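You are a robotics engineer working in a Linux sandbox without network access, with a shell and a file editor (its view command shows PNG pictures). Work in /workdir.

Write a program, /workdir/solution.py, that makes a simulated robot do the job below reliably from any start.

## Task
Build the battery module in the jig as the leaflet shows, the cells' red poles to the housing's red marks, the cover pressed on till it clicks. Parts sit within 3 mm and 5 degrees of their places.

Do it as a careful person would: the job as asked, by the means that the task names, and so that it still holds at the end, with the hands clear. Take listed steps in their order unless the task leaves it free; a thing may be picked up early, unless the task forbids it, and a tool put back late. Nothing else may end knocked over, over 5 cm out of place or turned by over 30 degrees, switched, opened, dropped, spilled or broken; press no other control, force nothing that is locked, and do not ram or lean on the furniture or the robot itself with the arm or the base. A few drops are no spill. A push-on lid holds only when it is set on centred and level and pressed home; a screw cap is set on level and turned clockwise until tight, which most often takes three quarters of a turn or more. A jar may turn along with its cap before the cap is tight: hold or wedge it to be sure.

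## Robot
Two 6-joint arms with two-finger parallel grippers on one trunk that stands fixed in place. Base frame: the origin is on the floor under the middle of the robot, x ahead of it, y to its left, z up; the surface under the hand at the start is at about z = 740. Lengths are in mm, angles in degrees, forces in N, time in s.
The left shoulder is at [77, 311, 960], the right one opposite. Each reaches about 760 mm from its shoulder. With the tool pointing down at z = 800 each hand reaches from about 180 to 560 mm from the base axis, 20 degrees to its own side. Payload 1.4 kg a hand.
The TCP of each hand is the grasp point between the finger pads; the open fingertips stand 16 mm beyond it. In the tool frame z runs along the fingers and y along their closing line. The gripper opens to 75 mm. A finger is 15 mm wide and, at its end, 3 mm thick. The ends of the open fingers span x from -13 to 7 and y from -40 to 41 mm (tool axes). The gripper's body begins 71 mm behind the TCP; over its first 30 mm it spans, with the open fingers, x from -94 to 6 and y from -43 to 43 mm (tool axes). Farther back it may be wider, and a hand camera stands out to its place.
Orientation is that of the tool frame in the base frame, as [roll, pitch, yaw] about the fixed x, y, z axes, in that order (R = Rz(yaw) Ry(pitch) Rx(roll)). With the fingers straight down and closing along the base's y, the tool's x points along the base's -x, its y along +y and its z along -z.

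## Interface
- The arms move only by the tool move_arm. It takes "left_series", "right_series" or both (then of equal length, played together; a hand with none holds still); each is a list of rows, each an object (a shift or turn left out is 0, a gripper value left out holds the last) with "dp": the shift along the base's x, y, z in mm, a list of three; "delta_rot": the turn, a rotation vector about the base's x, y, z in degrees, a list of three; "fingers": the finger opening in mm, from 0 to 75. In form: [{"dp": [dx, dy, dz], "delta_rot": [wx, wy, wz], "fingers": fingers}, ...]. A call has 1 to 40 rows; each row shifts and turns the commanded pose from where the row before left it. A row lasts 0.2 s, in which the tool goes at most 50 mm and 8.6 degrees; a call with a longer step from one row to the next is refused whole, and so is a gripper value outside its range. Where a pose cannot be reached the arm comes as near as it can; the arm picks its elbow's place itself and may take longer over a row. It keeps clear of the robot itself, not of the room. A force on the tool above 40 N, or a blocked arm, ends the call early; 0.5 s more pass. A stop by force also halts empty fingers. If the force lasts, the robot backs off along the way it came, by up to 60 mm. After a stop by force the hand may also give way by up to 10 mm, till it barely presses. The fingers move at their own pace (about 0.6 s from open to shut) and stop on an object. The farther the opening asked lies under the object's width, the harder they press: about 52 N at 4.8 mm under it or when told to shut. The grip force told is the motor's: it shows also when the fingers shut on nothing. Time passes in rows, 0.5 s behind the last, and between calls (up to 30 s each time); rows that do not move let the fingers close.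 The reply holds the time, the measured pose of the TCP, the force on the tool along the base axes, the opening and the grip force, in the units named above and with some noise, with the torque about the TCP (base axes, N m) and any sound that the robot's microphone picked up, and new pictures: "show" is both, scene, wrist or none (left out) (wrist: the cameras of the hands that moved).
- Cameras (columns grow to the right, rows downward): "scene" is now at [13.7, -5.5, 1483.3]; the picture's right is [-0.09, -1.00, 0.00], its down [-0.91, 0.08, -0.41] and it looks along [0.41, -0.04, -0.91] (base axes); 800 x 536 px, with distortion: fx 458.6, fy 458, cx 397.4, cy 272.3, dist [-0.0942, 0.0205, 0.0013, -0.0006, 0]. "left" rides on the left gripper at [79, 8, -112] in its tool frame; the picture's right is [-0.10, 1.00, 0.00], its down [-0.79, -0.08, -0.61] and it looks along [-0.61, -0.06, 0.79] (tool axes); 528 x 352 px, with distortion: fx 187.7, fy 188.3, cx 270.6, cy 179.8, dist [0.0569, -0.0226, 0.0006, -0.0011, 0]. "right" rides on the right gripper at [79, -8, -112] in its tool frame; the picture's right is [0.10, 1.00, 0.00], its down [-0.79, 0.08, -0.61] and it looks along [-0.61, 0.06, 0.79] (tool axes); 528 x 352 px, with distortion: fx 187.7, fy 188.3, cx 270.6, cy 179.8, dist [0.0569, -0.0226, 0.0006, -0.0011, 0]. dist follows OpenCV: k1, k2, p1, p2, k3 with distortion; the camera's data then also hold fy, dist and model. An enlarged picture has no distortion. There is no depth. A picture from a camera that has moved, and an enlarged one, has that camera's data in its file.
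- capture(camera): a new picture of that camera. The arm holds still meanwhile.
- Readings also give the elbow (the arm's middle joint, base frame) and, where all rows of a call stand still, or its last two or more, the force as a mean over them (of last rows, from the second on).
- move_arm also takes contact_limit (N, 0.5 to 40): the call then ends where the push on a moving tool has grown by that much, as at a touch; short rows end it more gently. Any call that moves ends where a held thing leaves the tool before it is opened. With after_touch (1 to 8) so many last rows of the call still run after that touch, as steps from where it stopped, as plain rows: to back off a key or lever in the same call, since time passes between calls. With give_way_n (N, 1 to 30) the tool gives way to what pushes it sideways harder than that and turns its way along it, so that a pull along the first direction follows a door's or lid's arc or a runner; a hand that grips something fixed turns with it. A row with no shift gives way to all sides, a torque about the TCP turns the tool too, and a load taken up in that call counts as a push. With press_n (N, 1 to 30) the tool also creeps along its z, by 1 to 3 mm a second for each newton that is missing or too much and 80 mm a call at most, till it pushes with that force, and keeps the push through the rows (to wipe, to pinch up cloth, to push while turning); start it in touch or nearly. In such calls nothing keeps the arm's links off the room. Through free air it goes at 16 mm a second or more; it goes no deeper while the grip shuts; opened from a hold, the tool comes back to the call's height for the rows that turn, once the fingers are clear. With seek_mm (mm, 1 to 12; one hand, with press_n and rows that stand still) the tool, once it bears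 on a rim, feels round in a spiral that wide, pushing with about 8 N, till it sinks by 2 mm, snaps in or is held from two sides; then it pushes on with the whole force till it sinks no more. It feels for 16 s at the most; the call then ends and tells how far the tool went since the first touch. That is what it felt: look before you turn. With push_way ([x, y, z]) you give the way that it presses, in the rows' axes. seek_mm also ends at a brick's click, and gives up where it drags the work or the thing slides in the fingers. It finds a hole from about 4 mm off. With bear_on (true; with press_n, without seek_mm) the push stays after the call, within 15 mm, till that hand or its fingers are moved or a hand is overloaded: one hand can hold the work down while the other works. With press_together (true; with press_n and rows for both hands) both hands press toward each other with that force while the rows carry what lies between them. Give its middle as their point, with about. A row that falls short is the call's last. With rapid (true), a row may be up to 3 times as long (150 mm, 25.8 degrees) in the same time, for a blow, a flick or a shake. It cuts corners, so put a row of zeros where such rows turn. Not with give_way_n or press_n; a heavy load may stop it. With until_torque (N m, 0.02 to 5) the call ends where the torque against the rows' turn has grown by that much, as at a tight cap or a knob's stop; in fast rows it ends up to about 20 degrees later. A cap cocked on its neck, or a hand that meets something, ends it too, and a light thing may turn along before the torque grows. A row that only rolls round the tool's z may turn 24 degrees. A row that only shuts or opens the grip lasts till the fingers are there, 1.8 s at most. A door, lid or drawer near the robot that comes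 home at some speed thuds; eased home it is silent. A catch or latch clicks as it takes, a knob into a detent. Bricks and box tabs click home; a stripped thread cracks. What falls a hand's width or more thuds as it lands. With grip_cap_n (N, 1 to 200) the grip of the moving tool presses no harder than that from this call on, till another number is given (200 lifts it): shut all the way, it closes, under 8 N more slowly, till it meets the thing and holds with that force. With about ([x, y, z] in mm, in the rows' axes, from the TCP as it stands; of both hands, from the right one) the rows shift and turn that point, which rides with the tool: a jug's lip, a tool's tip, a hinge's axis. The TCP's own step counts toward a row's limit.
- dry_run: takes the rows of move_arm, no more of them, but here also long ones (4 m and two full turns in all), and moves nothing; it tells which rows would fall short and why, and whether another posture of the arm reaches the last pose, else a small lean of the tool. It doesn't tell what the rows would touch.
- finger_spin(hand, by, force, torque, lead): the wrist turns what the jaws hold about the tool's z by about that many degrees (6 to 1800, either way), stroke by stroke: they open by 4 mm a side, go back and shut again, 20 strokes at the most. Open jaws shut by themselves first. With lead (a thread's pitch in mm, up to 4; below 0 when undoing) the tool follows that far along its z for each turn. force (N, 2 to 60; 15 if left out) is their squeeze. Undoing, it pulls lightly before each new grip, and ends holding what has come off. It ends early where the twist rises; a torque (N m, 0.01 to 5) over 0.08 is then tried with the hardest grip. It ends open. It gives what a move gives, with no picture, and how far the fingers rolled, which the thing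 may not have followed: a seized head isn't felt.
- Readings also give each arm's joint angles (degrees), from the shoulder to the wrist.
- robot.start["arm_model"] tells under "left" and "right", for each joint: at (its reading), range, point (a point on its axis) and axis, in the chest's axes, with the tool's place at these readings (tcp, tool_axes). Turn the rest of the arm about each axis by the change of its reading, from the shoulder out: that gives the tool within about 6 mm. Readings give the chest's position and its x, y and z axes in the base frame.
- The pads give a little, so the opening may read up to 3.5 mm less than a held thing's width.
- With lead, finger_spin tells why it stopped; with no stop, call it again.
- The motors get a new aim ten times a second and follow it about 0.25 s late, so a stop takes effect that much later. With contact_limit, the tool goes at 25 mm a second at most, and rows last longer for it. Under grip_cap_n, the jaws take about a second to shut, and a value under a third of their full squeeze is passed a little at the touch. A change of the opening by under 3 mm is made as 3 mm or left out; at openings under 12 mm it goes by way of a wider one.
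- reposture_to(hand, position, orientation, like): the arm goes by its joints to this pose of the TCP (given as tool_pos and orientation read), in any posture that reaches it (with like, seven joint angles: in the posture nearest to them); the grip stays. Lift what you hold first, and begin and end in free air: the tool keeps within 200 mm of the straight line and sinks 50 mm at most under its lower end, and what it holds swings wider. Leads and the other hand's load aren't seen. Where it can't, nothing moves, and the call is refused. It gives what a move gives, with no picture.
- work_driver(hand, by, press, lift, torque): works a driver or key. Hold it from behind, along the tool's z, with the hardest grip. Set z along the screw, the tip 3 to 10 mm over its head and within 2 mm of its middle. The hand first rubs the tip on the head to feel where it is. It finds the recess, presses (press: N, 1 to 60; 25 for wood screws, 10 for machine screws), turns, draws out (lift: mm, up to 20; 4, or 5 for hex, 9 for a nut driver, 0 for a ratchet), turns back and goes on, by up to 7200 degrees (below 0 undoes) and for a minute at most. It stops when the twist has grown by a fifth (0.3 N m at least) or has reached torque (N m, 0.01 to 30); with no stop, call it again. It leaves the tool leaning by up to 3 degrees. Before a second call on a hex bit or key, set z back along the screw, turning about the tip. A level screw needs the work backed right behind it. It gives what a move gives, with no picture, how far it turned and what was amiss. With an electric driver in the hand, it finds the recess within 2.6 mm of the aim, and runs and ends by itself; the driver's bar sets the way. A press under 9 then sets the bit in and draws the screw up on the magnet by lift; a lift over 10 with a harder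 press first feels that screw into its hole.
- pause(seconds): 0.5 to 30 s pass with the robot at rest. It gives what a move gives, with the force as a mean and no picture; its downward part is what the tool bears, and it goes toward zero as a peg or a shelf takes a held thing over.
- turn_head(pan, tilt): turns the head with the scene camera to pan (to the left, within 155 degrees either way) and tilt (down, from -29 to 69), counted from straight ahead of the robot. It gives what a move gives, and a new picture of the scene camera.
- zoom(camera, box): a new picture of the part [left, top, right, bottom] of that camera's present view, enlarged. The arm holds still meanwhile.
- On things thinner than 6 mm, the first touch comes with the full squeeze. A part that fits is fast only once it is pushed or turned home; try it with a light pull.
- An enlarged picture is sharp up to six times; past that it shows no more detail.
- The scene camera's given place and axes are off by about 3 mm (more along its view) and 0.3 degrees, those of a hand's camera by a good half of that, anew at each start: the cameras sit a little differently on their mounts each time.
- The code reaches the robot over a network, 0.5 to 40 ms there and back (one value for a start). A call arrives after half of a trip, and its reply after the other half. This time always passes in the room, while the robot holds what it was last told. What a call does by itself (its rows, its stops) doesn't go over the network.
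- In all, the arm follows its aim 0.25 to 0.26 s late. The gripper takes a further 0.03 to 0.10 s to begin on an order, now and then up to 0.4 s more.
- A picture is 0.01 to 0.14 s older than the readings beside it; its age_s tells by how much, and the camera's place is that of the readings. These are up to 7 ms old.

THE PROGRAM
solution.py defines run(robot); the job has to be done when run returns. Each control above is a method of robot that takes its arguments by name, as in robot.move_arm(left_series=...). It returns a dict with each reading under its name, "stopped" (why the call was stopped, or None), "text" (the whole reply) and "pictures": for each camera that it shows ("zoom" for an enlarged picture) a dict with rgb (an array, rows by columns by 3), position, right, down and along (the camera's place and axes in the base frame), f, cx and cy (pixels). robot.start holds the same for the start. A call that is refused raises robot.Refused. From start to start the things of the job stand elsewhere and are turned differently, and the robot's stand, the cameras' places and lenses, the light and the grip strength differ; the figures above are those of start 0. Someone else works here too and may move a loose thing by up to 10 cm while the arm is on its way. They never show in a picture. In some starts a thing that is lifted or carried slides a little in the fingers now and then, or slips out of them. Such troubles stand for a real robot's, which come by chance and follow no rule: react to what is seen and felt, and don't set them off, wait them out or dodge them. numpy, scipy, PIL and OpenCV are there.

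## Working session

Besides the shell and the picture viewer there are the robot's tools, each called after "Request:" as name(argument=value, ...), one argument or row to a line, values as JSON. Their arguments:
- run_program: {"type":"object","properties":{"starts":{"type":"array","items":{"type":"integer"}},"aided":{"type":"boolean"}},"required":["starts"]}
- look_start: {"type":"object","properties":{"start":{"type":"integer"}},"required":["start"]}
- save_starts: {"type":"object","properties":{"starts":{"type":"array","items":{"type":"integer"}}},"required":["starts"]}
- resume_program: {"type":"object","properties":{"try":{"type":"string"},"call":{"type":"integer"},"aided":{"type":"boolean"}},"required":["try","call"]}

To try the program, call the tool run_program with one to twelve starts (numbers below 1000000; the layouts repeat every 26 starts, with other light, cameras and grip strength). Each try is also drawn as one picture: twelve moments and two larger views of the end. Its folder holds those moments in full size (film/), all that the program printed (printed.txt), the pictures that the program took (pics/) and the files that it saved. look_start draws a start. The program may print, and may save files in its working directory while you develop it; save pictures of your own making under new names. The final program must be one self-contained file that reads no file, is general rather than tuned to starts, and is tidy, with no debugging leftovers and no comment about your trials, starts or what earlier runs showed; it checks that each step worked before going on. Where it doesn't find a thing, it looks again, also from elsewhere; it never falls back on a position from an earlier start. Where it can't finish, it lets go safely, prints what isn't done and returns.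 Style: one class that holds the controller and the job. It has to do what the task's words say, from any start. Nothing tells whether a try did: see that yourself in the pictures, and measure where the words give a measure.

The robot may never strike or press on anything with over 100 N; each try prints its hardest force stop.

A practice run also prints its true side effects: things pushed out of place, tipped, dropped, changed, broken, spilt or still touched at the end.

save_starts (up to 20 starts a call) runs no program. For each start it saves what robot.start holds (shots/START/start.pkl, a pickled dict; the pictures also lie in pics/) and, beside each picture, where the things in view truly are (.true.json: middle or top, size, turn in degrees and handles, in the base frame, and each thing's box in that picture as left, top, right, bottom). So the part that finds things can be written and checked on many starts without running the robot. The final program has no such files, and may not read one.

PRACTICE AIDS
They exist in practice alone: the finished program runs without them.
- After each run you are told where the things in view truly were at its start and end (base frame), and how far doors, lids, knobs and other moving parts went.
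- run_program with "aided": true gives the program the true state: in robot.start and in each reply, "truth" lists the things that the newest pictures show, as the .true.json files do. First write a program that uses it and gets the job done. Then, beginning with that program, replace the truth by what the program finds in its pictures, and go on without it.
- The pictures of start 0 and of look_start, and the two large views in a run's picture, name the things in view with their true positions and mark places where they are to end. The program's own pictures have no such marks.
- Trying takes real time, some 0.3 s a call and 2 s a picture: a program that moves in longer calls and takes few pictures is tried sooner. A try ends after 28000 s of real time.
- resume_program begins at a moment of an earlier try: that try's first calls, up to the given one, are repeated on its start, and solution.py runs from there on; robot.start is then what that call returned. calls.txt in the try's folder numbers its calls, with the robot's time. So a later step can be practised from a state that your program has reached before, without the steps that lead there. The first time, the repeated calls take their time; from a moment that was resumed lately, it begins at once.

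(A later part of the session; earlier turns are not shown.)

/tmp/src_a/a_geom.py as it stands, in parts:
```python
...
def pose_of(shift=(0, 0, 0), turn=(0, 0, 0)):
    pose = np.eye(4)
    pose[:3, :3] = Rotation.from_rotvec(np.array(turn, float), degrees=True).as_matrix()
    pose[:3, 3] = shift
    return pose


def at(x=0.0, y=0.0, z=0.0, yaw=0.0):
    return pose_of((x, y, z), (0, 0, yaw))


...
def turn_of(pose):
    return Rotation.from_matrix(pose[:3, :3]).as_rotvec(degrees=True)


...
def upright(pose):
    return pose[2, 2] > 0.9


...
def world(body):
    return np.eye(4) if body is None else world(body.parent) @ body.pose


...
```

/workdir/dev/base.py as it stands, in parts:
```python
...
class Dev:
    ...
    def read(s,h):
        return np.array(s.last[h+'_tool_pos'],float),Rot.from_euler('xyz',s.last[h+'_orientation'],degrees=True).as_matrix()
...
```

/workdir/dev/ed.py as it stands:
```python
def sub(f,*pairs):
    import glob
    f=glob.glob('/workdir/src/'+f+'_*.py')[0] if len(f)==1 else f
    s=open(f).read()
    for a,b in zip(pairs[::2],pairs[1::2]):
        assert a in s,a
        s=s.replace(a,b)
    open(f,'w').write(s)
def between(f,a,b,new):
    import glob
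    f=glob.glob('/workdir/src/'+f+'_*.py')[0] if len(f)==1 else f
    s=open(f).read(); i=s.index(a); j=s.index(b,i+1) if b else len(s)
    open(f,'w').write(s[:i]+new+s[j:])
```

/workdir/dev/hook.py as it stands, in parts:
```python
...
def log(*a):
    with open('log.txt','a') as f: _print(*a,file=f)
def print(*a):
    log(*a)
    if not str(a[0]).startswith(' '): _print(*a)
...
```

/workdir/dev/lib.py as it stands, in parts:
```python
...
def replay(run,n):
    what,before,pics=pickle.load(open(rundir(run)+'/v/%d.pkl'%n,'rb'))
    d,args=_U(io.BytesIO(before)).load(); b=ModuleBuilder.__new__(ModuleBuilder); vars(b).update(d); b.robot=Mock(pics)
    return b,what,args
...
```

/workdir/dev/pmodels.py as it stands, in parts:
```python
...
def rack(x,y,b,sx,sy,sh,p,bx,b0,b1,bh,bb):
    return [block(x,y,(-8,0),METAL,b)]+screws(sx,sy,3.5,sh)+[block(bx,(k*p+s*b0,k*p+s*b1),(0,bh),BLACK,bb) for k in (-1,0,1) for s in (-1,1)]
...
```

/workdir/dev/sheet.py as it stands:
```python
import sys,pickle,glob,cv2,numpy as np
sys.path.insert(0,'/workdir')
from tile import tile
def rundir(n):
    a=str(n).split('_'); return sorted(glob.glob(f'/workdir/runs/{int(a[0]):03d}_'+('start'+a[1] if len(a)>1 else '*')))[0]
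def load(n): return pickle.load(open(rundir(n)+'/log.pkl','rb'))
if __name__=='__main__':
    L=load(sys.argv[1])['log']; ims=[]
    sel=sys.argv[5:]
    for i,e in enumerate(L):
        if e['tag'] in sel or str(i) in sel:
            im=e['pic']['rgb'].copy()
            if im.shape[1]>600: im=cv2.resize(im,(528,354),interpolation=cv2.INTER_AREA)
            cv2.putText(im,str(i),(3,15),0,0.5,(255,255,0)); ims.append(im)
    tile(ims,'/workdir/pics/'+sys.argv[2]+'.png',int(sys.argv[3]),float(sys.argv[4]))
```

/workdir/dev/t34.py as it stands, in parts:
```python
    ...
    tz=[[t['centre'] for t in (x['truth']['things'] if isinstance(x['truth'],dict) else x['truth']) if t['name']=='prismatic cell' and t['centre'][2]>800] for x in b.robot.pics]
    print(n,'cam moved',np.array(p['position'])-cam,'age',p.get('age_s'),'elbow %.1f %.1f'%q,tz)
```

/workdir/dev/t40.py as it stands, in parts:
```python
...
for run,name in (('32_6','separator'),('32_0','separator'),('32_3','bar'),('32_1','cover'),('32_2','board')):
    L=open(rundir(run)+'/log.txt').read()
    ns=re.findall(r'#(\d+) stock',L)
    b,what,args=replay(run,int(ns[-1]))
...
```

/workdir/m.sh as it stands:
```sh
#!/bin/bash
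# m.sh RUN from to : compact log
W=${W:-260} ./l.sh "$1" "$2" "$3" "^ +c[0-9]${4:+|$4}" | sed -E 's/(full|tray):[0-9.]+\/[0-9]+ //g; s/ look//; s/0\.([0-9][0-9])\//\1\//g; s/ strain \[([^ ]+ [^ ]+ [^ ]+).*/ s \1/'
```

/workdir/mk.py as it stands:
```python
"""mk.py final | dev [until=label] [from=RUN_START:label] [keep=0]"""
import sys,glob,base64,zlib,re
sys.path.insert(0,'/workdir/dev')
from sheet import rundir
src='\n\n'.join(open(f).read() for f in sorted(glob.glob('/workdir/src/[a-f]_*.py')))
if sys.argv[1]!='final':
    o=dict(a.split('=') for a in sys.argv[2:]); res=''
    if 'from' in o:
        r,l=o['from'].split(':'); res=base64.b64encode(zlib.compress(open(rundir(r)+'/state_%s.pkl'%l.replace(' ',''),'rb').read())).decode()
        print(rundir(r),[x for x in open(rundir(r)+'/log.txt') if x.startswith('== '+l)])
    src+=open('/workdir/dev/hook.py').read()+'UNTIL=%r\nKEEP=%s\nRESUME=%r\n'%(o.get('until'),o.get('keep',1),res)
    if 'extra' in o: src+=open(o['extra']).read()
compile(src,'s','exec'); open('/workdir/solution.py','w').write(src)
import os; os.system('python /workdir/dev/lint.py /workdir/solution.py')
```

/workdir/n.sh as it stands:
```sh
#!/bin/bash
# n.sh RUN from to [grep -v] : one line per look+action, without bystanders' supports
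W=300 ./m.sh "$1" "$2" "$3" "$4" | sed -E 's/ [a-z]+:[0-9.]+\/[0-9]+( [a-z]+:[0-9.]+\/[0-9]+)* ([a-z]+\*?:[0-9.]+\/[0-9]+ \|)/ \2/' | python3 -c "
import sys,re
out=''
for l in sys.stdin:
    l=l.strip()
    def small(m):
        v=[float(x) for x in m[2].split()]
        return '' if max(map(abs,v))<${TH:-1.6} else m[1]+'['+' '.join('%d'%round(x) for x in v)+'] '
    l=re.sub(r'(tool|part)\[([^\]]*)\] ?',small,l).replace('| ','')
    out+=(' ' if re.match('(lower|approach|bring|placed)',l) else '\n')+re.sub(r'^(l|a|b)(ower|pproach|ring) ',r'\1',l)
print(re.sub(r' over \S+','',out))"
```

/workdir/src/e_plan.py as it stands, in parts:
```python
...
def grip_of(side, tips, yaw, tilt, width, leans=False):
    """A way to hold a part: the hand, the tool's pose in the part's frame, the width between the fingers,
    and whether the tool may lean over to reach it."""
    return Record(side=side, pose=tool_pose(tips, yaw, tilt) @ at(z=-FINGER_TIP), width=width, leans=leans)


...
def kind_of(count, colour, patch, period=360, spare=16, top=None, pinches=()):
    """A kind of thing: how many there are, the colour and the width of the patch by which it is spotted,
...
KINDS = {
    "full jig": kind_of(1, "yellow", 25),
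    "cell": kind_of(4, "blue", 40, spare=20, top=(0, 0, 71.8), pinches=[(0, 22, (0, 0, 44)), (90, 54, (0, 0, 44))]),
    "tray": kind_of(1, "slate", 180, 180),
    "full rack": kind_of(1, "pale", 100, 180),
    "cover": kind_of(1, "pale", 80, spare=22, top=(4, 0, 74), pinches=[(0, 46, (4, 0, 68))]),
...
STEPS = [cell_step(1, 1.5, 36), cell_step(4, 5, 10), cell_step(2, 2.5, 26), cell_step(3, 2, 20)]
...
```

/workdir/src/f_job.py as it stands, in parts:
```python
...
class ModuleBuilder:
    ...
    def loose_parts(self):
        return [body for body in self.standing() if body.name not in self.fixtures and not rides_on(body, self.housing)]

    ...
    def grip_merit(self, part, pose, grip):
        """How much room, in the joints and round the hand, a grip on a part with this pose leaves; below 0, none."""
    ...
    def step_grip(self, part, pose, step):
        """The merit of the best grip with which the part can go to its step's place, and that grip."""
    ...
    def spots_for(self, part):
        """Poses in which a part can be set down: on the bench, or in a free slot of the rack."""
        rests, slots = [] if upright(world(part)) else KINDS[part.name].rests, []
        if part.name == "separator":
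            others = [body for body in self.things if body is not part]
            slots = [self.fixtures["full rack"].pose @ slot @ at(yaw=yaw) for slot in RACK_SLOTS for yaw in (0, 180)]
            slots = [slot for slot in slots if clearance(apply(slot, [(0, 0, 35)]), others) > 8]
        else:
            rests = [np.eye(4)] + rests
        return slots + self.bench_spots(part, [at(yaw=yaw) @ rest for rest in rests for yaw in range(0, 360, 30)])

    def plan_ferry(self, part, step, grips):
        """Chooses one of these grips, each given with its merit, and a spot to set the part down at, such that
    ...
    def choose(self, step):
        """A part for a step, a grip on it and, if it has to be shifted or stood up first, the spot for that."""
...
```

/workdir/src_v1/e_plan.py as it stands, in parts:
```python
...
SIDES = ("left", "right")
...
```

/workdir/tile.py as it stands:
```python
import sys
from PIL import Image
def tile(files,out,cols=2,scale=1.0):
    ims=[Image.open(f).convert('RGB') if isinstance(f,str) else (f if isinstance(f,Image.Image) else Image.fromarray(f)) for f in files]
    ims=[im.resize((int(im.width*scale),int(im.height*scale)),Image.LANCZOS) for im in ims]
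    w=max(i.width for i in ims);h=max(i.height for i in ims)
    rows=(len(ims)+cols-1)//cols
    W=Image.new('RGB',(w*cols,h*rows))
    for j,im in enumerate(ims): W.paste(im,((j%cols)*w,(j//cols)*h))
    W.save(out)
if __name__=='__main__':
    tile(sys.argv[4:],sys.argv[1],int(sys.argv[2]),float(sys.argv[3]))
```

```bash
cd /workdir/dev && cat > t41.py <<'EOF'
from lib import *
import re
for run,name in (('32_3','bar'),('32_2','board')):
    L=open(rundir(run)+'/log.txt').read()
    ns=re.findall(r'#(\d+) stock',L)
    b,what,args=replay(run,int(ns[-1]))
    for p in b.loose_parts():
        if p.name!=name or upright(world(p)): continue
        step=[s for s in STEPS if s.name==name][0]
        spots=b.spots_for(p); w=np.array([b.step_grip(p,s,step)[0] for s in spots])
        G=KINDS[name].grips
        M=np.array([[b.grip_merit(p,s,g) for g in G] for s in spots])
        up=np.array([upright(s) for s in spots])
        for i,g in enumerate(G):
            a,c=M[up,i].max(),M[~up,i].max()
            if min(a,c)>-8: print(name,g.side,g.width,g.pose[:3,2],g.pose[:3,0],'%.1f %.1f'%(a,c),'%.1f'%np.minimum(M[:,i],w).max())
        grips=[(b.grip_merit(p,world(p),g),g) for g in G]
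        print(b.plan_ferry(p,step,grips)[0], {tuple(s[:2,3].round(-1)) for s in spots})
EOF
python t41.py; cd ..; ./n.sh 32_3 'bar 2' 'red' | head -50 | cut -c1-160
```

```text
bar left 11 [-0.87  0.   -0.5 ] [-0.5   0.    0.87] -6.6 14.6 -6.6
bar left 11 [-0.71  0.   -0.71] [-0.71  0.    0.71] -1.7 8.9 -1.7
bar left 11 [ 0.5   0.   -0.87] [-0.87  0.   -0.5 ] 14.6 -6.4 14.2
bar left 11 [ 0.71  0.   -0.71] [-0.71  0.   -0.71] 11.9 -1.5 11.9
bar left 11 [ 0.87 -0.   -0.5 ] [ 0.5  -0.    0.87] -6.6 14.6 -6.6
bar left 11 [ 0.71 -0.   -0.71] [ 0.71 -0.    0.71] -1.7 8.9 -1.7
bar left 11 [-0.5   0.   -0.87] [ 0.87 -0.   -0.5 ] 14.6 -6.4 14.2
bar left 11 [-0.71  0.   -0.71] [ 0.71 -0.   -0.71] 11.9 -1.5 11.9
bar right 11 [-0.87  0.   -0.5 ] [-0.5   0.    0.87] -4.3 14.6 -4.3
bar right 11 [-0.71  0.   -0.71] [-0.71  0.    0.71] -0.7 8.8 -0.7
bar right 11 [-0.5   0.   -0.87] [-0.87  0.    0.5 ] 12.8 -1.3 12.8
bar right 11 [ 0.5   0.   -0.87] [-0.87  0.   -0.5 ] 14.6 -4.0 14.6
bar right 11 [ 0.71  0.   -0.71] [-0.71  0.   -0.71] 11.8 -0.6 11.8
bar right 11 [ 0.87  0.   -0.5 ] [-0.5   0.   -0.87] -0.0 12.8 -0.0
bar right 11 [ 0.87 -0.   -0.5 ] [ 0.5  -0.    0.87] -4.3 14.6 -4.3
bar right 11 [ 0.71 -0.   -0.71] [ 0.71 -0.    0.71] -0.7 8.8 -0.7
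bar right 11 [ 0.5  -0.   -0.87] [ 0.87 -0.    0.5 ] 12.8 -1.3 12.8
bar right 11 [-0.5   0.   -0.87] [ 0.87 -0.   -0.5 ] 14.6 -4.0 14.6
bar right 11 [-0.71  0.   -0.71] [ 0.71 -0.   -0.71] 11.8 -0.6 11.8
bar right 11 [-0.87  0.   -0.5 ] [ 0.5  -0.   -0.87] -0.0 12.8 -0.0
bar left 41 [-0.87  0.   -0.5 ] [-0.5   0.    0.87] -6.6 14.6 -6.6
bar left 41 [-0.71  0.   -0.71] [-0.71  0.    0.71] -1.7 8.9 -1.7
bar left 41 [ 0.5   0.   -0.87] [-0.87  0.   -0.5 ] 14.6 -7.7 14.2
bar left 41 [ 0.71  0.   -0.71] [-0.71  0.   -0.71] 6.2 -2.5 6.2
bar left 41 [ 0.87 -0.   -0.5 ] [ 0.5  -0.    0.87] -6.6 14.6 -6.6
bar left 41 [ 0.71 -0.   -0.71] [ 0.71 -0.    0.71] -1.7 8.9 -1.7
bar left 41 [-0.5   0.   -0.87] [ 0.87 -0.   -0.5 ] 14.6 -7.7 14.2
bar left 41 [-0.71  0.   -0.71] [ 0.71 -0.   -0.71] 6.2 -2.5 6.2
bar right 41 [-0.87  0.   -0.5 ] [-0.5   0.    0.87] -4.3 14.6 -4.3
bar right 41 [-0.71  0.   -0.71] [-0.71  0.    0.71] -0.3 8.9 -0.3
bar right 41 [ 0.5   0.   -0.87] [-0.87  0.   -0.5 ] 14.6 -5.1 14.6
bar right 41 [ 0.71  0.   -0.71] [-0.71  0.   -0.71] 6.3 -0.2 6.3
bar right 41 [ 0.87 -0.   -0.5 ] [ 0.5  -0.    0.87] -4.3 14.6 -4.3
bar right 41 [ 0.71 -0.   -0.71] [ 0.71 -0.    0.71] -0.3 8.9 -0.3
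bar right 41 [-0.5   0.   -0.87] [ 0.87 -0.   -0.5 ] 14.6 -5.1 14.6
bar right 41 [-0.71  0.   -0.71] [ 0.71 -0.   -0.71] 6.3 -0.2 6.3
0 {(np.float64(360.0), np.float64(-40.0)), (np.float64(370.0), np.float64(-50.0)), (np.float64(360.0), np.float64(-50.0)), (np.float64(360.0), np.float64(-60.0)), (np.float64(350.0), np.float64(-0.0)), (np.float64(350.0), np.float64(-90.0)), (np.float64(350.0), np.float64(-10.0)), (np.float64(350.0), np.float64(-100.0)), (np.float64(370.0), np.float64(-0.0)), (np.float64(370.0), np.float64(-90.0)), (np.float64(360.0), np.float64(-0.0)), (np.float64(360.0), np.float64(-90.0)), (np.float64(360.0), np.float64(-10.0)), (np.float64(360.0), np.float64(-100.0)), (np.float64(350.0), np.float64(-50.0))}
board left 22 [-0.71  0.   -0.71] [-0.71  0.    0.71] -3.4 9.7 -4.5
board left 22 [ 0.71  0.   -0.71] [-0.71  0.   -0.71] 10.0 -4.4 10.0
board left 22 [ 0.71 -0.   -0.71] [ 0.71 -0.    0.71] -0.9 9.7 -0.9
board left 22 [-0.71  0.   -0.71] [ 0.71 -0.   -0.71] 10.0 -3.8 10.0
board right 22 [-0.87  0.   -0.5 ] [-0.5   0.    0.87] -0.2 14.6 -3.6
board right 22 [-0.71  0.   -0.71] [-0.71  0.    0.71] -4.5 9.7 -4.6
board right 22 [-0.5   0.   -0.87] [-0.87  0.    0.5 ] 12.8 -4.2 12.8
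board right 22 [ 0.5   0.   -0.87] [-0.87  0.   -0.5 ] 14.6 -6.0 14.6
board right 22 [ 0.71  0.   -0.71] [-0.71  0.   -0.71] 10.0 -2.3 10.0
board right 22 [ 0.87  0.   -0.5 ] [-0.5   0.   -0.87] -2.5 12.8 -2.5
board right 22 [ 0.87 -0.   -0.5 ] [ 0.5  -0.    0.87] -2.5 14.7 -2.5
board right 22 [ 0.71 -0.   -0.71] [ 0.71 -0.    0.71] -3.3 9.8 -4.5
board right 22 [ 0.5  -0.   -0.87] [ 0.87 -0.    0.5 ] 12.9 -3.0 12.7
board right 22 [-0.5   0.   -0.87] [ 0.87 -0.   -0.5 ] 14.7 -2.0 10.9
board right 22 [-0.71  0.   -0.71] [ 0.71 -0.   -0.71] 10.1 -4.8 2.4
board right 22 [-0.87  0.   -0.5 ] [ 0.5  -0.   -0.87] -1.0 12.8 -1.0
0 {(np.float64(370.0), np.float64(-50.0)), (np.float64(360.0), np.float64(-50.0)), (np.float64(380.0), np.float64(-50.0)), (np.float64(380.0), np.float64(-0.0)), (np.float64(380.0), np.float64(-90.0)), (np.float64(370.0), np.float64(-0.0)), (np.float64(370.0), np.float64(-90.0)), (np.float64(360.0), np.float64(-0.0)), (np.float64(370.0), np.float64(-10.0)), (np.float64(360.0), np.float64(-90.0)), (np.float64(370.0), np.float64(-100.0)), (np.float64(370.0), np.float64(-40.0))}

== bar 2 call 1272 t 1979
bar 2: no bar is in sight and within reach
examine bar scene [761 16.] bar:30/79 0.02 [774.5 16.3 758.2 122.1 129.8 -0.3] 1.3s
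examine bar scene [765 17.] bar:26/73 0.02 [774.4 15.7 758.2 -125.6 125.9 1.5] 1.4s
examine bar scene [453 -211.] bar:82/75 0.27 [446.3 -210.6 755.2 8.2 91.4 -7.7] 1.4s
examine bar scene [454 -210.] bar:88/72 0.29 [446.3 -210.6 755.2 8.2 91.4 -7.7] 1.4s
#394 d20 hous:56/59 
#395 d20 bar:72/25 tool[-1 -2 0 0 0 0] 
examine bar right [771 27.] bar:36/10 0.03 [797 46.2 746.8 -31.1 -74.9 -36.7] 0.8s
examine bar right [450 -217.] bar:86/47 0.55 [447.1 -212.3 755.2 9.5 87.8 -6.6] 1.1s
examine bar right [461 -216.] bar:83/48 0.57 [447.1 -212.3 754.9 9.3 87.8 -6.9] 1.1s
examine bar right [453 -205.] bar:85/49 0.43 [447 -212.3 755 9.1 87.4 -7.3] 1.1s
examine bar right [649 -409.] bar:45/7 0.02 [659 -416.3 758.3 -161.1 67.6 0.7] 0.9s
examine bar right [531 -337.] bar:30/43 0.02 [520.4 -330.2 748 0 0 62.4] 1.1s
examine bar right [668 -428.] bar:00/0 0.00 [693.8 -438.2 740 -0 0 1.3] 0.8s
#396 stock 29 pictures
has full jig [505.9 -49.5 747.4 -0 0 -0.2]
has housing [506.3 -49.8 747.6 -0 0 -0.1] hous:87/139
has tray [494.5 -291.5 748 0 0 -0.2]
has full rack [609.9 183.7 747.7 -0 0 -0.3]
has separator [506.8 -22.7 763.6 -0 0.1 -0.1] sepa:20/1 T[-9 0 -1 -0 0.]
has separator [507 -50 763.6 -0 0.1 0 ] sepa:43/3 T[-9 1 -0 -1 0.]
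has separator [506.9 -76.4 763.6 -0 0.1 -0 ] sepa:69/9 T[-9 1 -0 1 0.]
has cover [643.4 -425.6 738.1 0.1 0 18.1] cove:87/476 T[-12 3 -2 0 0.]
has red pillar [517.9 -327 747.9 -0 -0 -1.9] red:93/50 T[-11 3 1 -2 0.]
has black pillar [517.7 -376.6 747.9 -0 0 4.2] blac:93/50 T[-11 3 1 4 0.]
has bar [447.1 -212.3 754.9 9.3 87.8 -6.9] bar:83/48 T[-9 0 0 -0 90.]
bar 2: no bar is in sight and within reach
examine bar scene [761 16.] bar:28/88 0.02 [771.7 11.7 758.2 -107 141.7 -2 ] 1.5s
examine bar scene [765 17.] bar:28/76 0.02 [774.5 16.1 758.3 123.1 129.3 1.3] 1.4s
examine bar scene [455 -211.] bar:86/72 0.28 [446.4 -210.6 755.2 8.1 91.2 -7.9] 1.4s
examine bar scene [454 -210.] bar:88/74 0.29 [446.3 -210.5 755.2 123.6 -11 120.1] 1.3s
#397 d20 hous:58/60 |
#398 d20 bar:76/25 |
examine bar right [773 27.] bar:17/8 0.01 [792.9 42.1 758.4 167.7 -46.8 8.4] 0.8s
examine bar right [453 -216.] bar:80/46 0.48 [447.2 -212 754.9 9.7 87.9 -7 ] 1.1s
examine bar right [463 -214.] bar:84/45 0.42 [447.1 -212.3 755.2 120.2 -12.3 124.3] 1.2s
examine bar right [450 -203.] bar:84/45 0.52 [447 -212.3 755.1 120.1 -12.8 124.6] 1.1s
examine bar right [648 -410.] bar:40/6 0.02 [660.6 -414.1 758 -164.7 59.7 0.7] 1.0s
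examine bar right [667 -428.] bar:00/2 0.00 [664.9 -438.2 740 0 -0 -15.7] 0.8s
examine bar right [530 -337.] bar:30/42 0.02 [520.1 -330 748 -0 0 62.8] 1.1s
#399 stock 29 pictures
has full jig [505.9 -49.5 747.4 -0 0 -0.2]
has housing [506.2 -49.8 747.6 -0 0 -0.1] hous:87/145
has tray [494.5 -291.5 748 0 0 -0.2]
has full rack [609.9 183.7 747.7 -0 0 -0.3]
has separator [506.6 -22.7 763.6 -0 0.1 -0.1] sepa:00/0 T[-9 0 -1 -0 0.]
has separator [506.7 -49.9 763.6 -0 0.1 0 ] sepa:00/0 T[-9 1 -1 -1 0.]
has separator [506.9 -76.6 763.6 -0 0.1 0 ] sepa:71/10 T[-9 0 -0 1 0.]
```

```bash
cd /workdir && cat src/a_geom.py | sed -n 1,110p
```

```text
"""Builds the four-cell battery module in its jig.

The arms' readings are too coarse for these fits, so every grasp and every insertion is steered by
pictures: solid models of the parts are fitted to the edges that the cameras show.
Lengths are in mm and angles in degrees; a pose is a 4 x 4 matrix.
"""
import re
from itertools import product
from types import SimpleNamespace as Record

import cv2
import numpy as np
from scipy.spatial import ConvexHull
from scipy.spatial.transform import Rotation

BENCH_Z = 740.0
UP = np.array([0.0, 0.0, 1.0])


# ---------------------------------------------------------------------------------------- poses

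def unit(v):
    return v / np.maximum(np.linalg.norm(v, axis=-1, keepdims=True), 1e-9)


def pose_of(shift=(0, 0, 0), turn=(0, 0, 0)):
    pose = np.eye(4)
    pose[:3, :3] = Rotation.from_rotvec(np.array(turn, float), degrees=True).as_matrix()
    pose[:3, 3] = shift
    return pose


def at(x=0.0, y=0.0, z=0.0, yaw=0.0):
    return pose_of((x, y, z), (0, 0, yaw))


def inverse(pose):
    return np.linalg.inv(pose)


def apply(pose, points):
    return np.asarray(points, float) @ pose[:3, :3].T + pose[:3, 3]


def turn_of(pose):
    return Rotation.from_matrix(pose[:3, :3]).as_rotvec(degrees=True)


def twist_of(pose):
    return np.r_[pose[:3, 3], turn_of(pose)]


def yaw_of(pose):
    return np.degrees(np.arctan2(-pose[0, 1], pose[1, 1]))


def upright(pose):
    return pose[2, 2] > 0.9


def wrap(angle, period=360.0):
    return (angle + period / 2) % period - period / 2


def difference(goal, pose):
    """The shift and the turn, along the base's axes, that take pose to goal."""
    return np.r_[goal[:3, 3] - pose[:3, 3], turn_of(goal @ inverse(pose))]


def moved(pose, step):
    out = pose_of(turn=step[3:]) @ pose
    out[:3, 3] = pose[:3, 3] + step[:3]
    return out


def tool_pose(position, yaw=0.0, tilt=0.0):
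    """Fingers down, tilted about their closing line so that they point away from the hand's camera."""
    return at(*position, yaw) @ pose_of(turn=(0, 180 - tilt, 0))


# --------------------------------------------------------------------------------- solid models

def solid(points, colour, holes=()):
    """A convex solid, with upright round holes (x, y, radius). Without a colour it only hides things."""
    points = np.array(points, float)
    hull = ConvexHull(points)
    normals = hull.equations[:, :3]
    edges, sides = [], []
    for i, (corners, others) in enumerate(zip(hull.simplices, hull.neighbors)):
        for k, j in enumerate(others):
            if i < j and normals[i] @ normals[j] < 0.9999:
                edges.append(np.delete(corners, k))
                sides.append((normals[i], normals[j]))
    top, bottom = points[:, 2].max(), points[:, 2].min()
    for (x, y, radius), (z, sign) in product(holes, ((top, 1), (bottom, -1))):
        rim = ring(x, y, radius, z, 40)
        for k, corner in enumerate(rim):
            edges.append((len(points) + k, len(points) + (k + 1) % len(rim)))
            sides.append((sign * UP, unit((x, y, z) - corner)))
        points = np.vstack([points, rim])
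    return Record(points=points, edges=np.array(edges), sides=np.array(sides), holes=holes,
                  planes=np.unique(hull.equations.round(5), axis=0),
                  colour=np.array(colour if colour else [np.nan] * 3, float))


def ring(x, y, radius, z, corners=20):
    angle = np.arange(corners) * 2 * np.pi / corners
    return np.c_[x + radius * np.cos(angle), y + radius * np.sin(angle), np.full(corners, z)]
```

```bash
cd /workdir && grep -n "height < (7" src/f_job.py; grep -n "attempt == 3" src/f_job.py; grep -n "range(-180, 180" src/e_plan.py; sed -n 110,154p src/a_geom.py; tail -c 600 solution.py
```

```text
455:            if height < (7 if self.touching(arm) else 1.5) and aside < slack:
705:                    if arm.held and attempt == 3:
22:             for side, flip, tilt in product(SIDES, (0, 180), range(-180, 180, 15))]

def post(x, y, profile, colour):
    """An upright round solid; the profile lists (radius, z)."""
    return solid(np.vstack([ring(x, y, radius, z) for radius, z in profile]), colour)


def block(xs, ys, zs, colour, bevel=0.0, holes=()):
    """A box between the given limits; a single number stands for minus and plus that much."""
    limits = np.array([sorted(v) if np.ndim(v) else (-v, v) for v in (xs, ys, zs)], float)
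    corners = np.array(list(product(*limits)))
    if bevel:
        inward = np.sign(limits.mean(1) - corners) * bevel
        corners = np.vstack([corners + inward * (1 - axis) for axis in np.eye(3)])
    return solid(corners, colour, holes)


def around(middle, half):
    return middle - half, middle + half


def model_of(solids):
    first = np.cumsum([0] + [len(s.points) for s in solids])
    return Record(solids=solids, first=first[:-1], points=np.vstack([s.points for s in solids]),
                  edges=np.vstack([s.edges + n for s, n in zip(solids, first)]),
                  sides=np.vstack([s.sides for s in solids]))


def body_of(name, model=None, pose=None, parent=None):
    """A model, or a bare frame, whose pose is counted from its parent's."""
    return Record(identity=object(), name=name, model=model, pose=np.eye(4) if pose is None else pose, parent=parent)


def world(body):
    return np.eye(4) if body is None else world(body.parent) @ body.pose


def attach(body, parent):
    """Lets a body ride on another from now on, or on none, without moving it."""
    body.pose, body.parent = inverse(world(parent)) @ world(body), parent


def rides_on(body, carrier):
    return body is not None and (body is carrier or rides_on(body.parent, carrier))


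 'bar 2'], (273.0, 444.2, 988.6): ['red pillar', 'cover'], (260.3, 457.5, 987.7): ['separator 3'], (267.6, 449.0, 990.0): ['frame', 'black pillar'], (307.3, 132.8, 990.0): ['board', 'bar 3']}
_travel=Dev.travel
def _tr(s,arm,goal,fingers=None):
    if not hasattr(Dev,'drops'): Dev.drops=list(_D[min(_D,key=lambda p:np.abs(np.array(p)-s.robot.start['left_tool_pos']).sum())])
    if arm.held and Dev.label in Dev.drops:
        Dev.drops.remove(Dev.label); s.glide(arm,at(-10,15,65)@arm.tool.pose,20); s.set_fingers(arm,70); s.set_fingers(arm,0)
    return _travel(s,arm,goal,fingers)
Dev.travel=_tr
```

```bash
cd /workdir/dev && cat > e2.py <<'EOF'
from ed import *
between('e','    A pinch is the yaw','def step_of','''    A pinch is the closing line, the width and the fingertips' place of the grips that shift it or stand it up."""
    grips, rests = [], {}
    for across, width, tips in pinches:
        turn = pose_of(turn=90 * np.cross(Y, across))
        for side, flip, tilt in product(SIDES, (0, 180), np.arange(-180, 180, 7.5)):
            grips.append(grip_of(side, (0, 0, 0), flip, tilt, width, width < 5))
            grips[-1].pose = at(*tips) @ turn @ grips[-1].pose
        if across != Z:
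            rests[across] = [pose_of(turn=np.multiply(across, angle)) for angle in (90, -90)]
    return Record(count=count, colour=colour, patch=patch, period=period, spare=spare, top=top,
                  grips=grips, rests=sum(rests.values(), []))


X, Y, Z = (1, 0, 0), (0, 1, 0), (0, 0, 1)
KINDS = {
    "full jig": kind_of(1, "yellow", 25),
    "cell": kind_of(4, "blue", 40, spare=20, top=(0, 0, 71.8), pinches=[(Y, 22, (0, 0, 44)), (X, 54, (0, 0, 44))]),
    "tray": kind_of(1, "slate", 180, 180),
    "full rack": kind_of(1, "pale", 100, 180),
    "cover": kind_of(1, "pale", 80, spare=22, top=(4, 0, 74), pinches=[(Y, 46, (4, 0, 68))]),
    "frame": kind_of(1, "pale", 60, 180, spare=14, top=(0, 0, 2.9),
                     pinches=[(X, 56, (0, 0, 6)), (X, 3, (-26.5, 0, 5)), (X, 3, (26.5, 0, 5))]),
    "bar": kind_of(3, "red", 20, 180, top=(0, 0, 18), pinches=[(Y, 11, (0, 0, 10)), (Y, 41, (0, 0, 4))]),
    "red pillar": kind_of(1, "red", 18, 15, top=(0, 0, 33.6), pinches=[(Y, 13.6, (0, 0, 18))]),
    "black pillar": kind_of(1, "black", 18, 15, top=(0, 0, 33.6), pinches=[(Y, 13.6, (0, 0, 18))]),
    "board": kind_of(1, "pale", 18, top=(0, 12, 13.4), pinches=[(Y, 22, (0, 16, 8))]),
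    "separator": kind_of(3, "pale", 40, 180, top=(0, 0, 57.8), pinches=[(X, 53.6, (0, 0, 36)), (Z, 57.8, (0, 0, 29))]),
}


''')
EOF
cp ../src/e_plan.py /tmp/e_plan_old.py; python e2.py; cat > t42.py <<'EOF'
from lib import *
import re
for run,name in (('32_6','separator'),('32_0','separator'),('32_3','bar'),('32_1','cover'),('32_2','board')):
    L=open(rundir(run)+'/log.txt').read()
    ns=re.findall(r'#(\d+) stock',L)
    b,what,args=replay(run,int(ns[-1]))
    step=[s for s in STEPS if s.name==name and s.label not in b.placed][0]
    print(run,name)
    for k in range(6):
        t=time.time()
        try: p,g,spot=b.choose(step)
        except Setback as e: print('  ',e,'%.1fs'%(time.time()-t)); break
        print('  ',g.side,g.width,g.pose[:3,2],'%.1f'%b.grip_merit(p,world(p),g),None if spot is None else (spot[:3,3],spot[:3,2],'%.1f'%b.grip_merit(p,spot,g)),'%.1fs'%(time.time()-t))
        if spot is None: break
        p.pose=spot;p.parent=None
EOF
python t42.py
```

```text
32_6 separator
   no separator is in sight and within reach 20.4s
32_0 separator
   no separator is in sight and within reach 20.9s
32_3 bar
   no bar is in sight and within reach 30.9s
32_1 cover
   no cover is in sight and within reach 16.5s
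32_2 board
   no board is in sight and within reach 16.0s
```

```bash
cd /workdir/dev && sed -i 's/min(a,c)>-8/min(a,c)>0/' t41.py && python t41.py | cut -c1-120; python t40.py | head -18 | cut -c1-170
```

```text
0 {(np.float64(360.0), np.float64(-40.0)), (np.float64(370.0), np.float64(-50.0)), (np.float64(360.0), np.float64(-50.0)
0 {(np.float64(370.0), np.float64(-50.0)), (np.float64(360.0), np.float64(-50.0)), (np.float64(380.0), np.float64(-50.0)
32_6 ['251', '252', '253'] ['separator 3: the separator slipped out of the fingers', 'separator 3: no separator is in sight and within reach', 'separator 3: no separator 
  separator [609.31 314.08 742.42] z axis [-0.03 -1.    0.03] x [ 1.   -0.03 -0.03] False
    -2.2 left 57.8 toolz in part [ 0.38 -0.92  0.  ] world [ 0.36 -0.04 -0.93] q [ 0.9  64.41 43.29 51.27  1.98 -0.  ]
    -3.1 left 57.8 toolz in part [ 0.71 -0.71  0.  ] world [ 0.69 -0.04 -0.72] q [ 0.89 49.57 83.58  3.32  1.84  0.75]
    -3.2 left 57.8 toolz in part [ 0.5  -0.87  0.  ] world [ 0.48 -0.04 -0.88] q [ 0.89 56.97 60.24 34.27  1.97  0.24]
    -3.8 left 57.8 toolz in part [ 0.61 -0.79  0.  ] world [ 0.59 -0.04 -0.81] q [ 0.88 52.23 73.15 18.59  1.93  0.49]
    -11.3 left 57.8 toolz in part [ 0.79 -0.61  0.  ] world [ 0.78 -0.04 -0.63] q [  0.91  48.86  91.98 -11.88   1.71   1.  ]
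    -18.0 right 57.8 toolz in part [-0.13 -0.99  0.  ] world [-0.16 -0.03 -0.99] q [43.49 88.05  0.   99.59  5.04 44.91]
   spots 78 [14.25 14.25 14.18 14.18 14.11 14.11]
32_0 ['237', '238', '239'] ['separator 1: the separator slipped out of the fingers', 'separator 3: no separator is in sight and within reach', 'separator 3: no separator 
  separator [715.44  74.72 749.97] z axis [ 0.8   0.59 -0.1 ] x [-0.6   0.8  -0.09] False
    -18.0 right 57.8 toolz in part [-0.13 -0.99  0.  ] world [ 0.05 -0.24 -0.97] q [ 36.07  88.04   0.    97.83 -12.7  -90.13]
    -18.0 right 57.8 toolz in part [-0.26 -0.97  0.  ] world [ 0.13 -0.34 -0.93] q [ 37.59  88.94   0.    97.47 -20.04 -88.52]
    -18.0 right 57.8 toolz in part [-0.38 -0.92  0.  ] world [ 0.2  -0.43 -0.88] q [ 38.99  90.03   0.    97.31 -27.37 -86.87]
    -18.0 right 57.8 toolz in part [-0.5  -0.87  0.  ] world [ 0.27 -0.51 -0.81] q [ 40.23  91.31   0.    97.39 -34.68 -85.11]
    -18.0 right 57.8 toolz in part [-0.61 -0.79  0.  ] world [ 0.34 -0.59 -0.73] q [ 41.31  92.74   0.    97.78 -41.96 -83.15]
    -18.0 right 57.8 toolz in part [-0.71 -0.71  0.  ] world [ 0.4  -0.66 -0.64] q [ 42.2   94.3    0.    98.6  -49.21 -80.84]
   spots 78 [14.25 14.25 14.18 14.18 14.11 14.11]
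```

```bash
cd /workdir/dev && cat > e3.py <<'EOF'
from ed import *
sub('e','np.arange(-180, 180, 7.5)','range(-180, 180, 15)')
sub('f','''        """Poses in which a part can be set down: on the bench, or in a free slot of the rack."""
''','''        """Poses in which a part can be set down: on the bench, or in a free slot of the rack.
        A low part that has fallen over may be let go at a slant, from which it rights itself."""
''','''        else:
            rests = [np.eye(4)] + rests
''','''        else:
            slants = [pose_of(turn=turn_of(rest) / 6) for rest in rests if part.model.points[:, 2].max() < 20]
            rests = [np.eye(4)] + slants + rests
''')
EOF
python e3.py; python t42.py
```

```text
32_6 separator
   no separator is in sight and within reach 11.0s
32_0 separator
   no separator is in sight and within reach 10.6s
32_3 bar
   right 11 [-0.97  0.   -0.26] 5.2 (array([355.58, -91.01, 746.8 ]), array([ 0.5 , -0.87,  0.  ]), '13.5') 27.6s
   right 11 [-0.87  0.   -0.5 ] 12.7 (array([354.13, -94.58, 741.73]), array([ 0.26, -0.  ,  0.97]), '12.8') 27.6s
   right 11 [ 0.5   0.   -0.87] 14.6 None 0.0s
32_1 cover
   no cover is in sight and within reach 8.8s
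32_2 board
   no board is in sight and within reach 13.4s
```

```bash
cd /workdir && python mk.py dev && grep -c "_D=" solution.py; df -h /workdir | tail -1; du -sh tries* runs* 2>/dev/null | tail -3
```

```text
0
/dev/vda        252G   27G   55G  34% /
26G	runs
```

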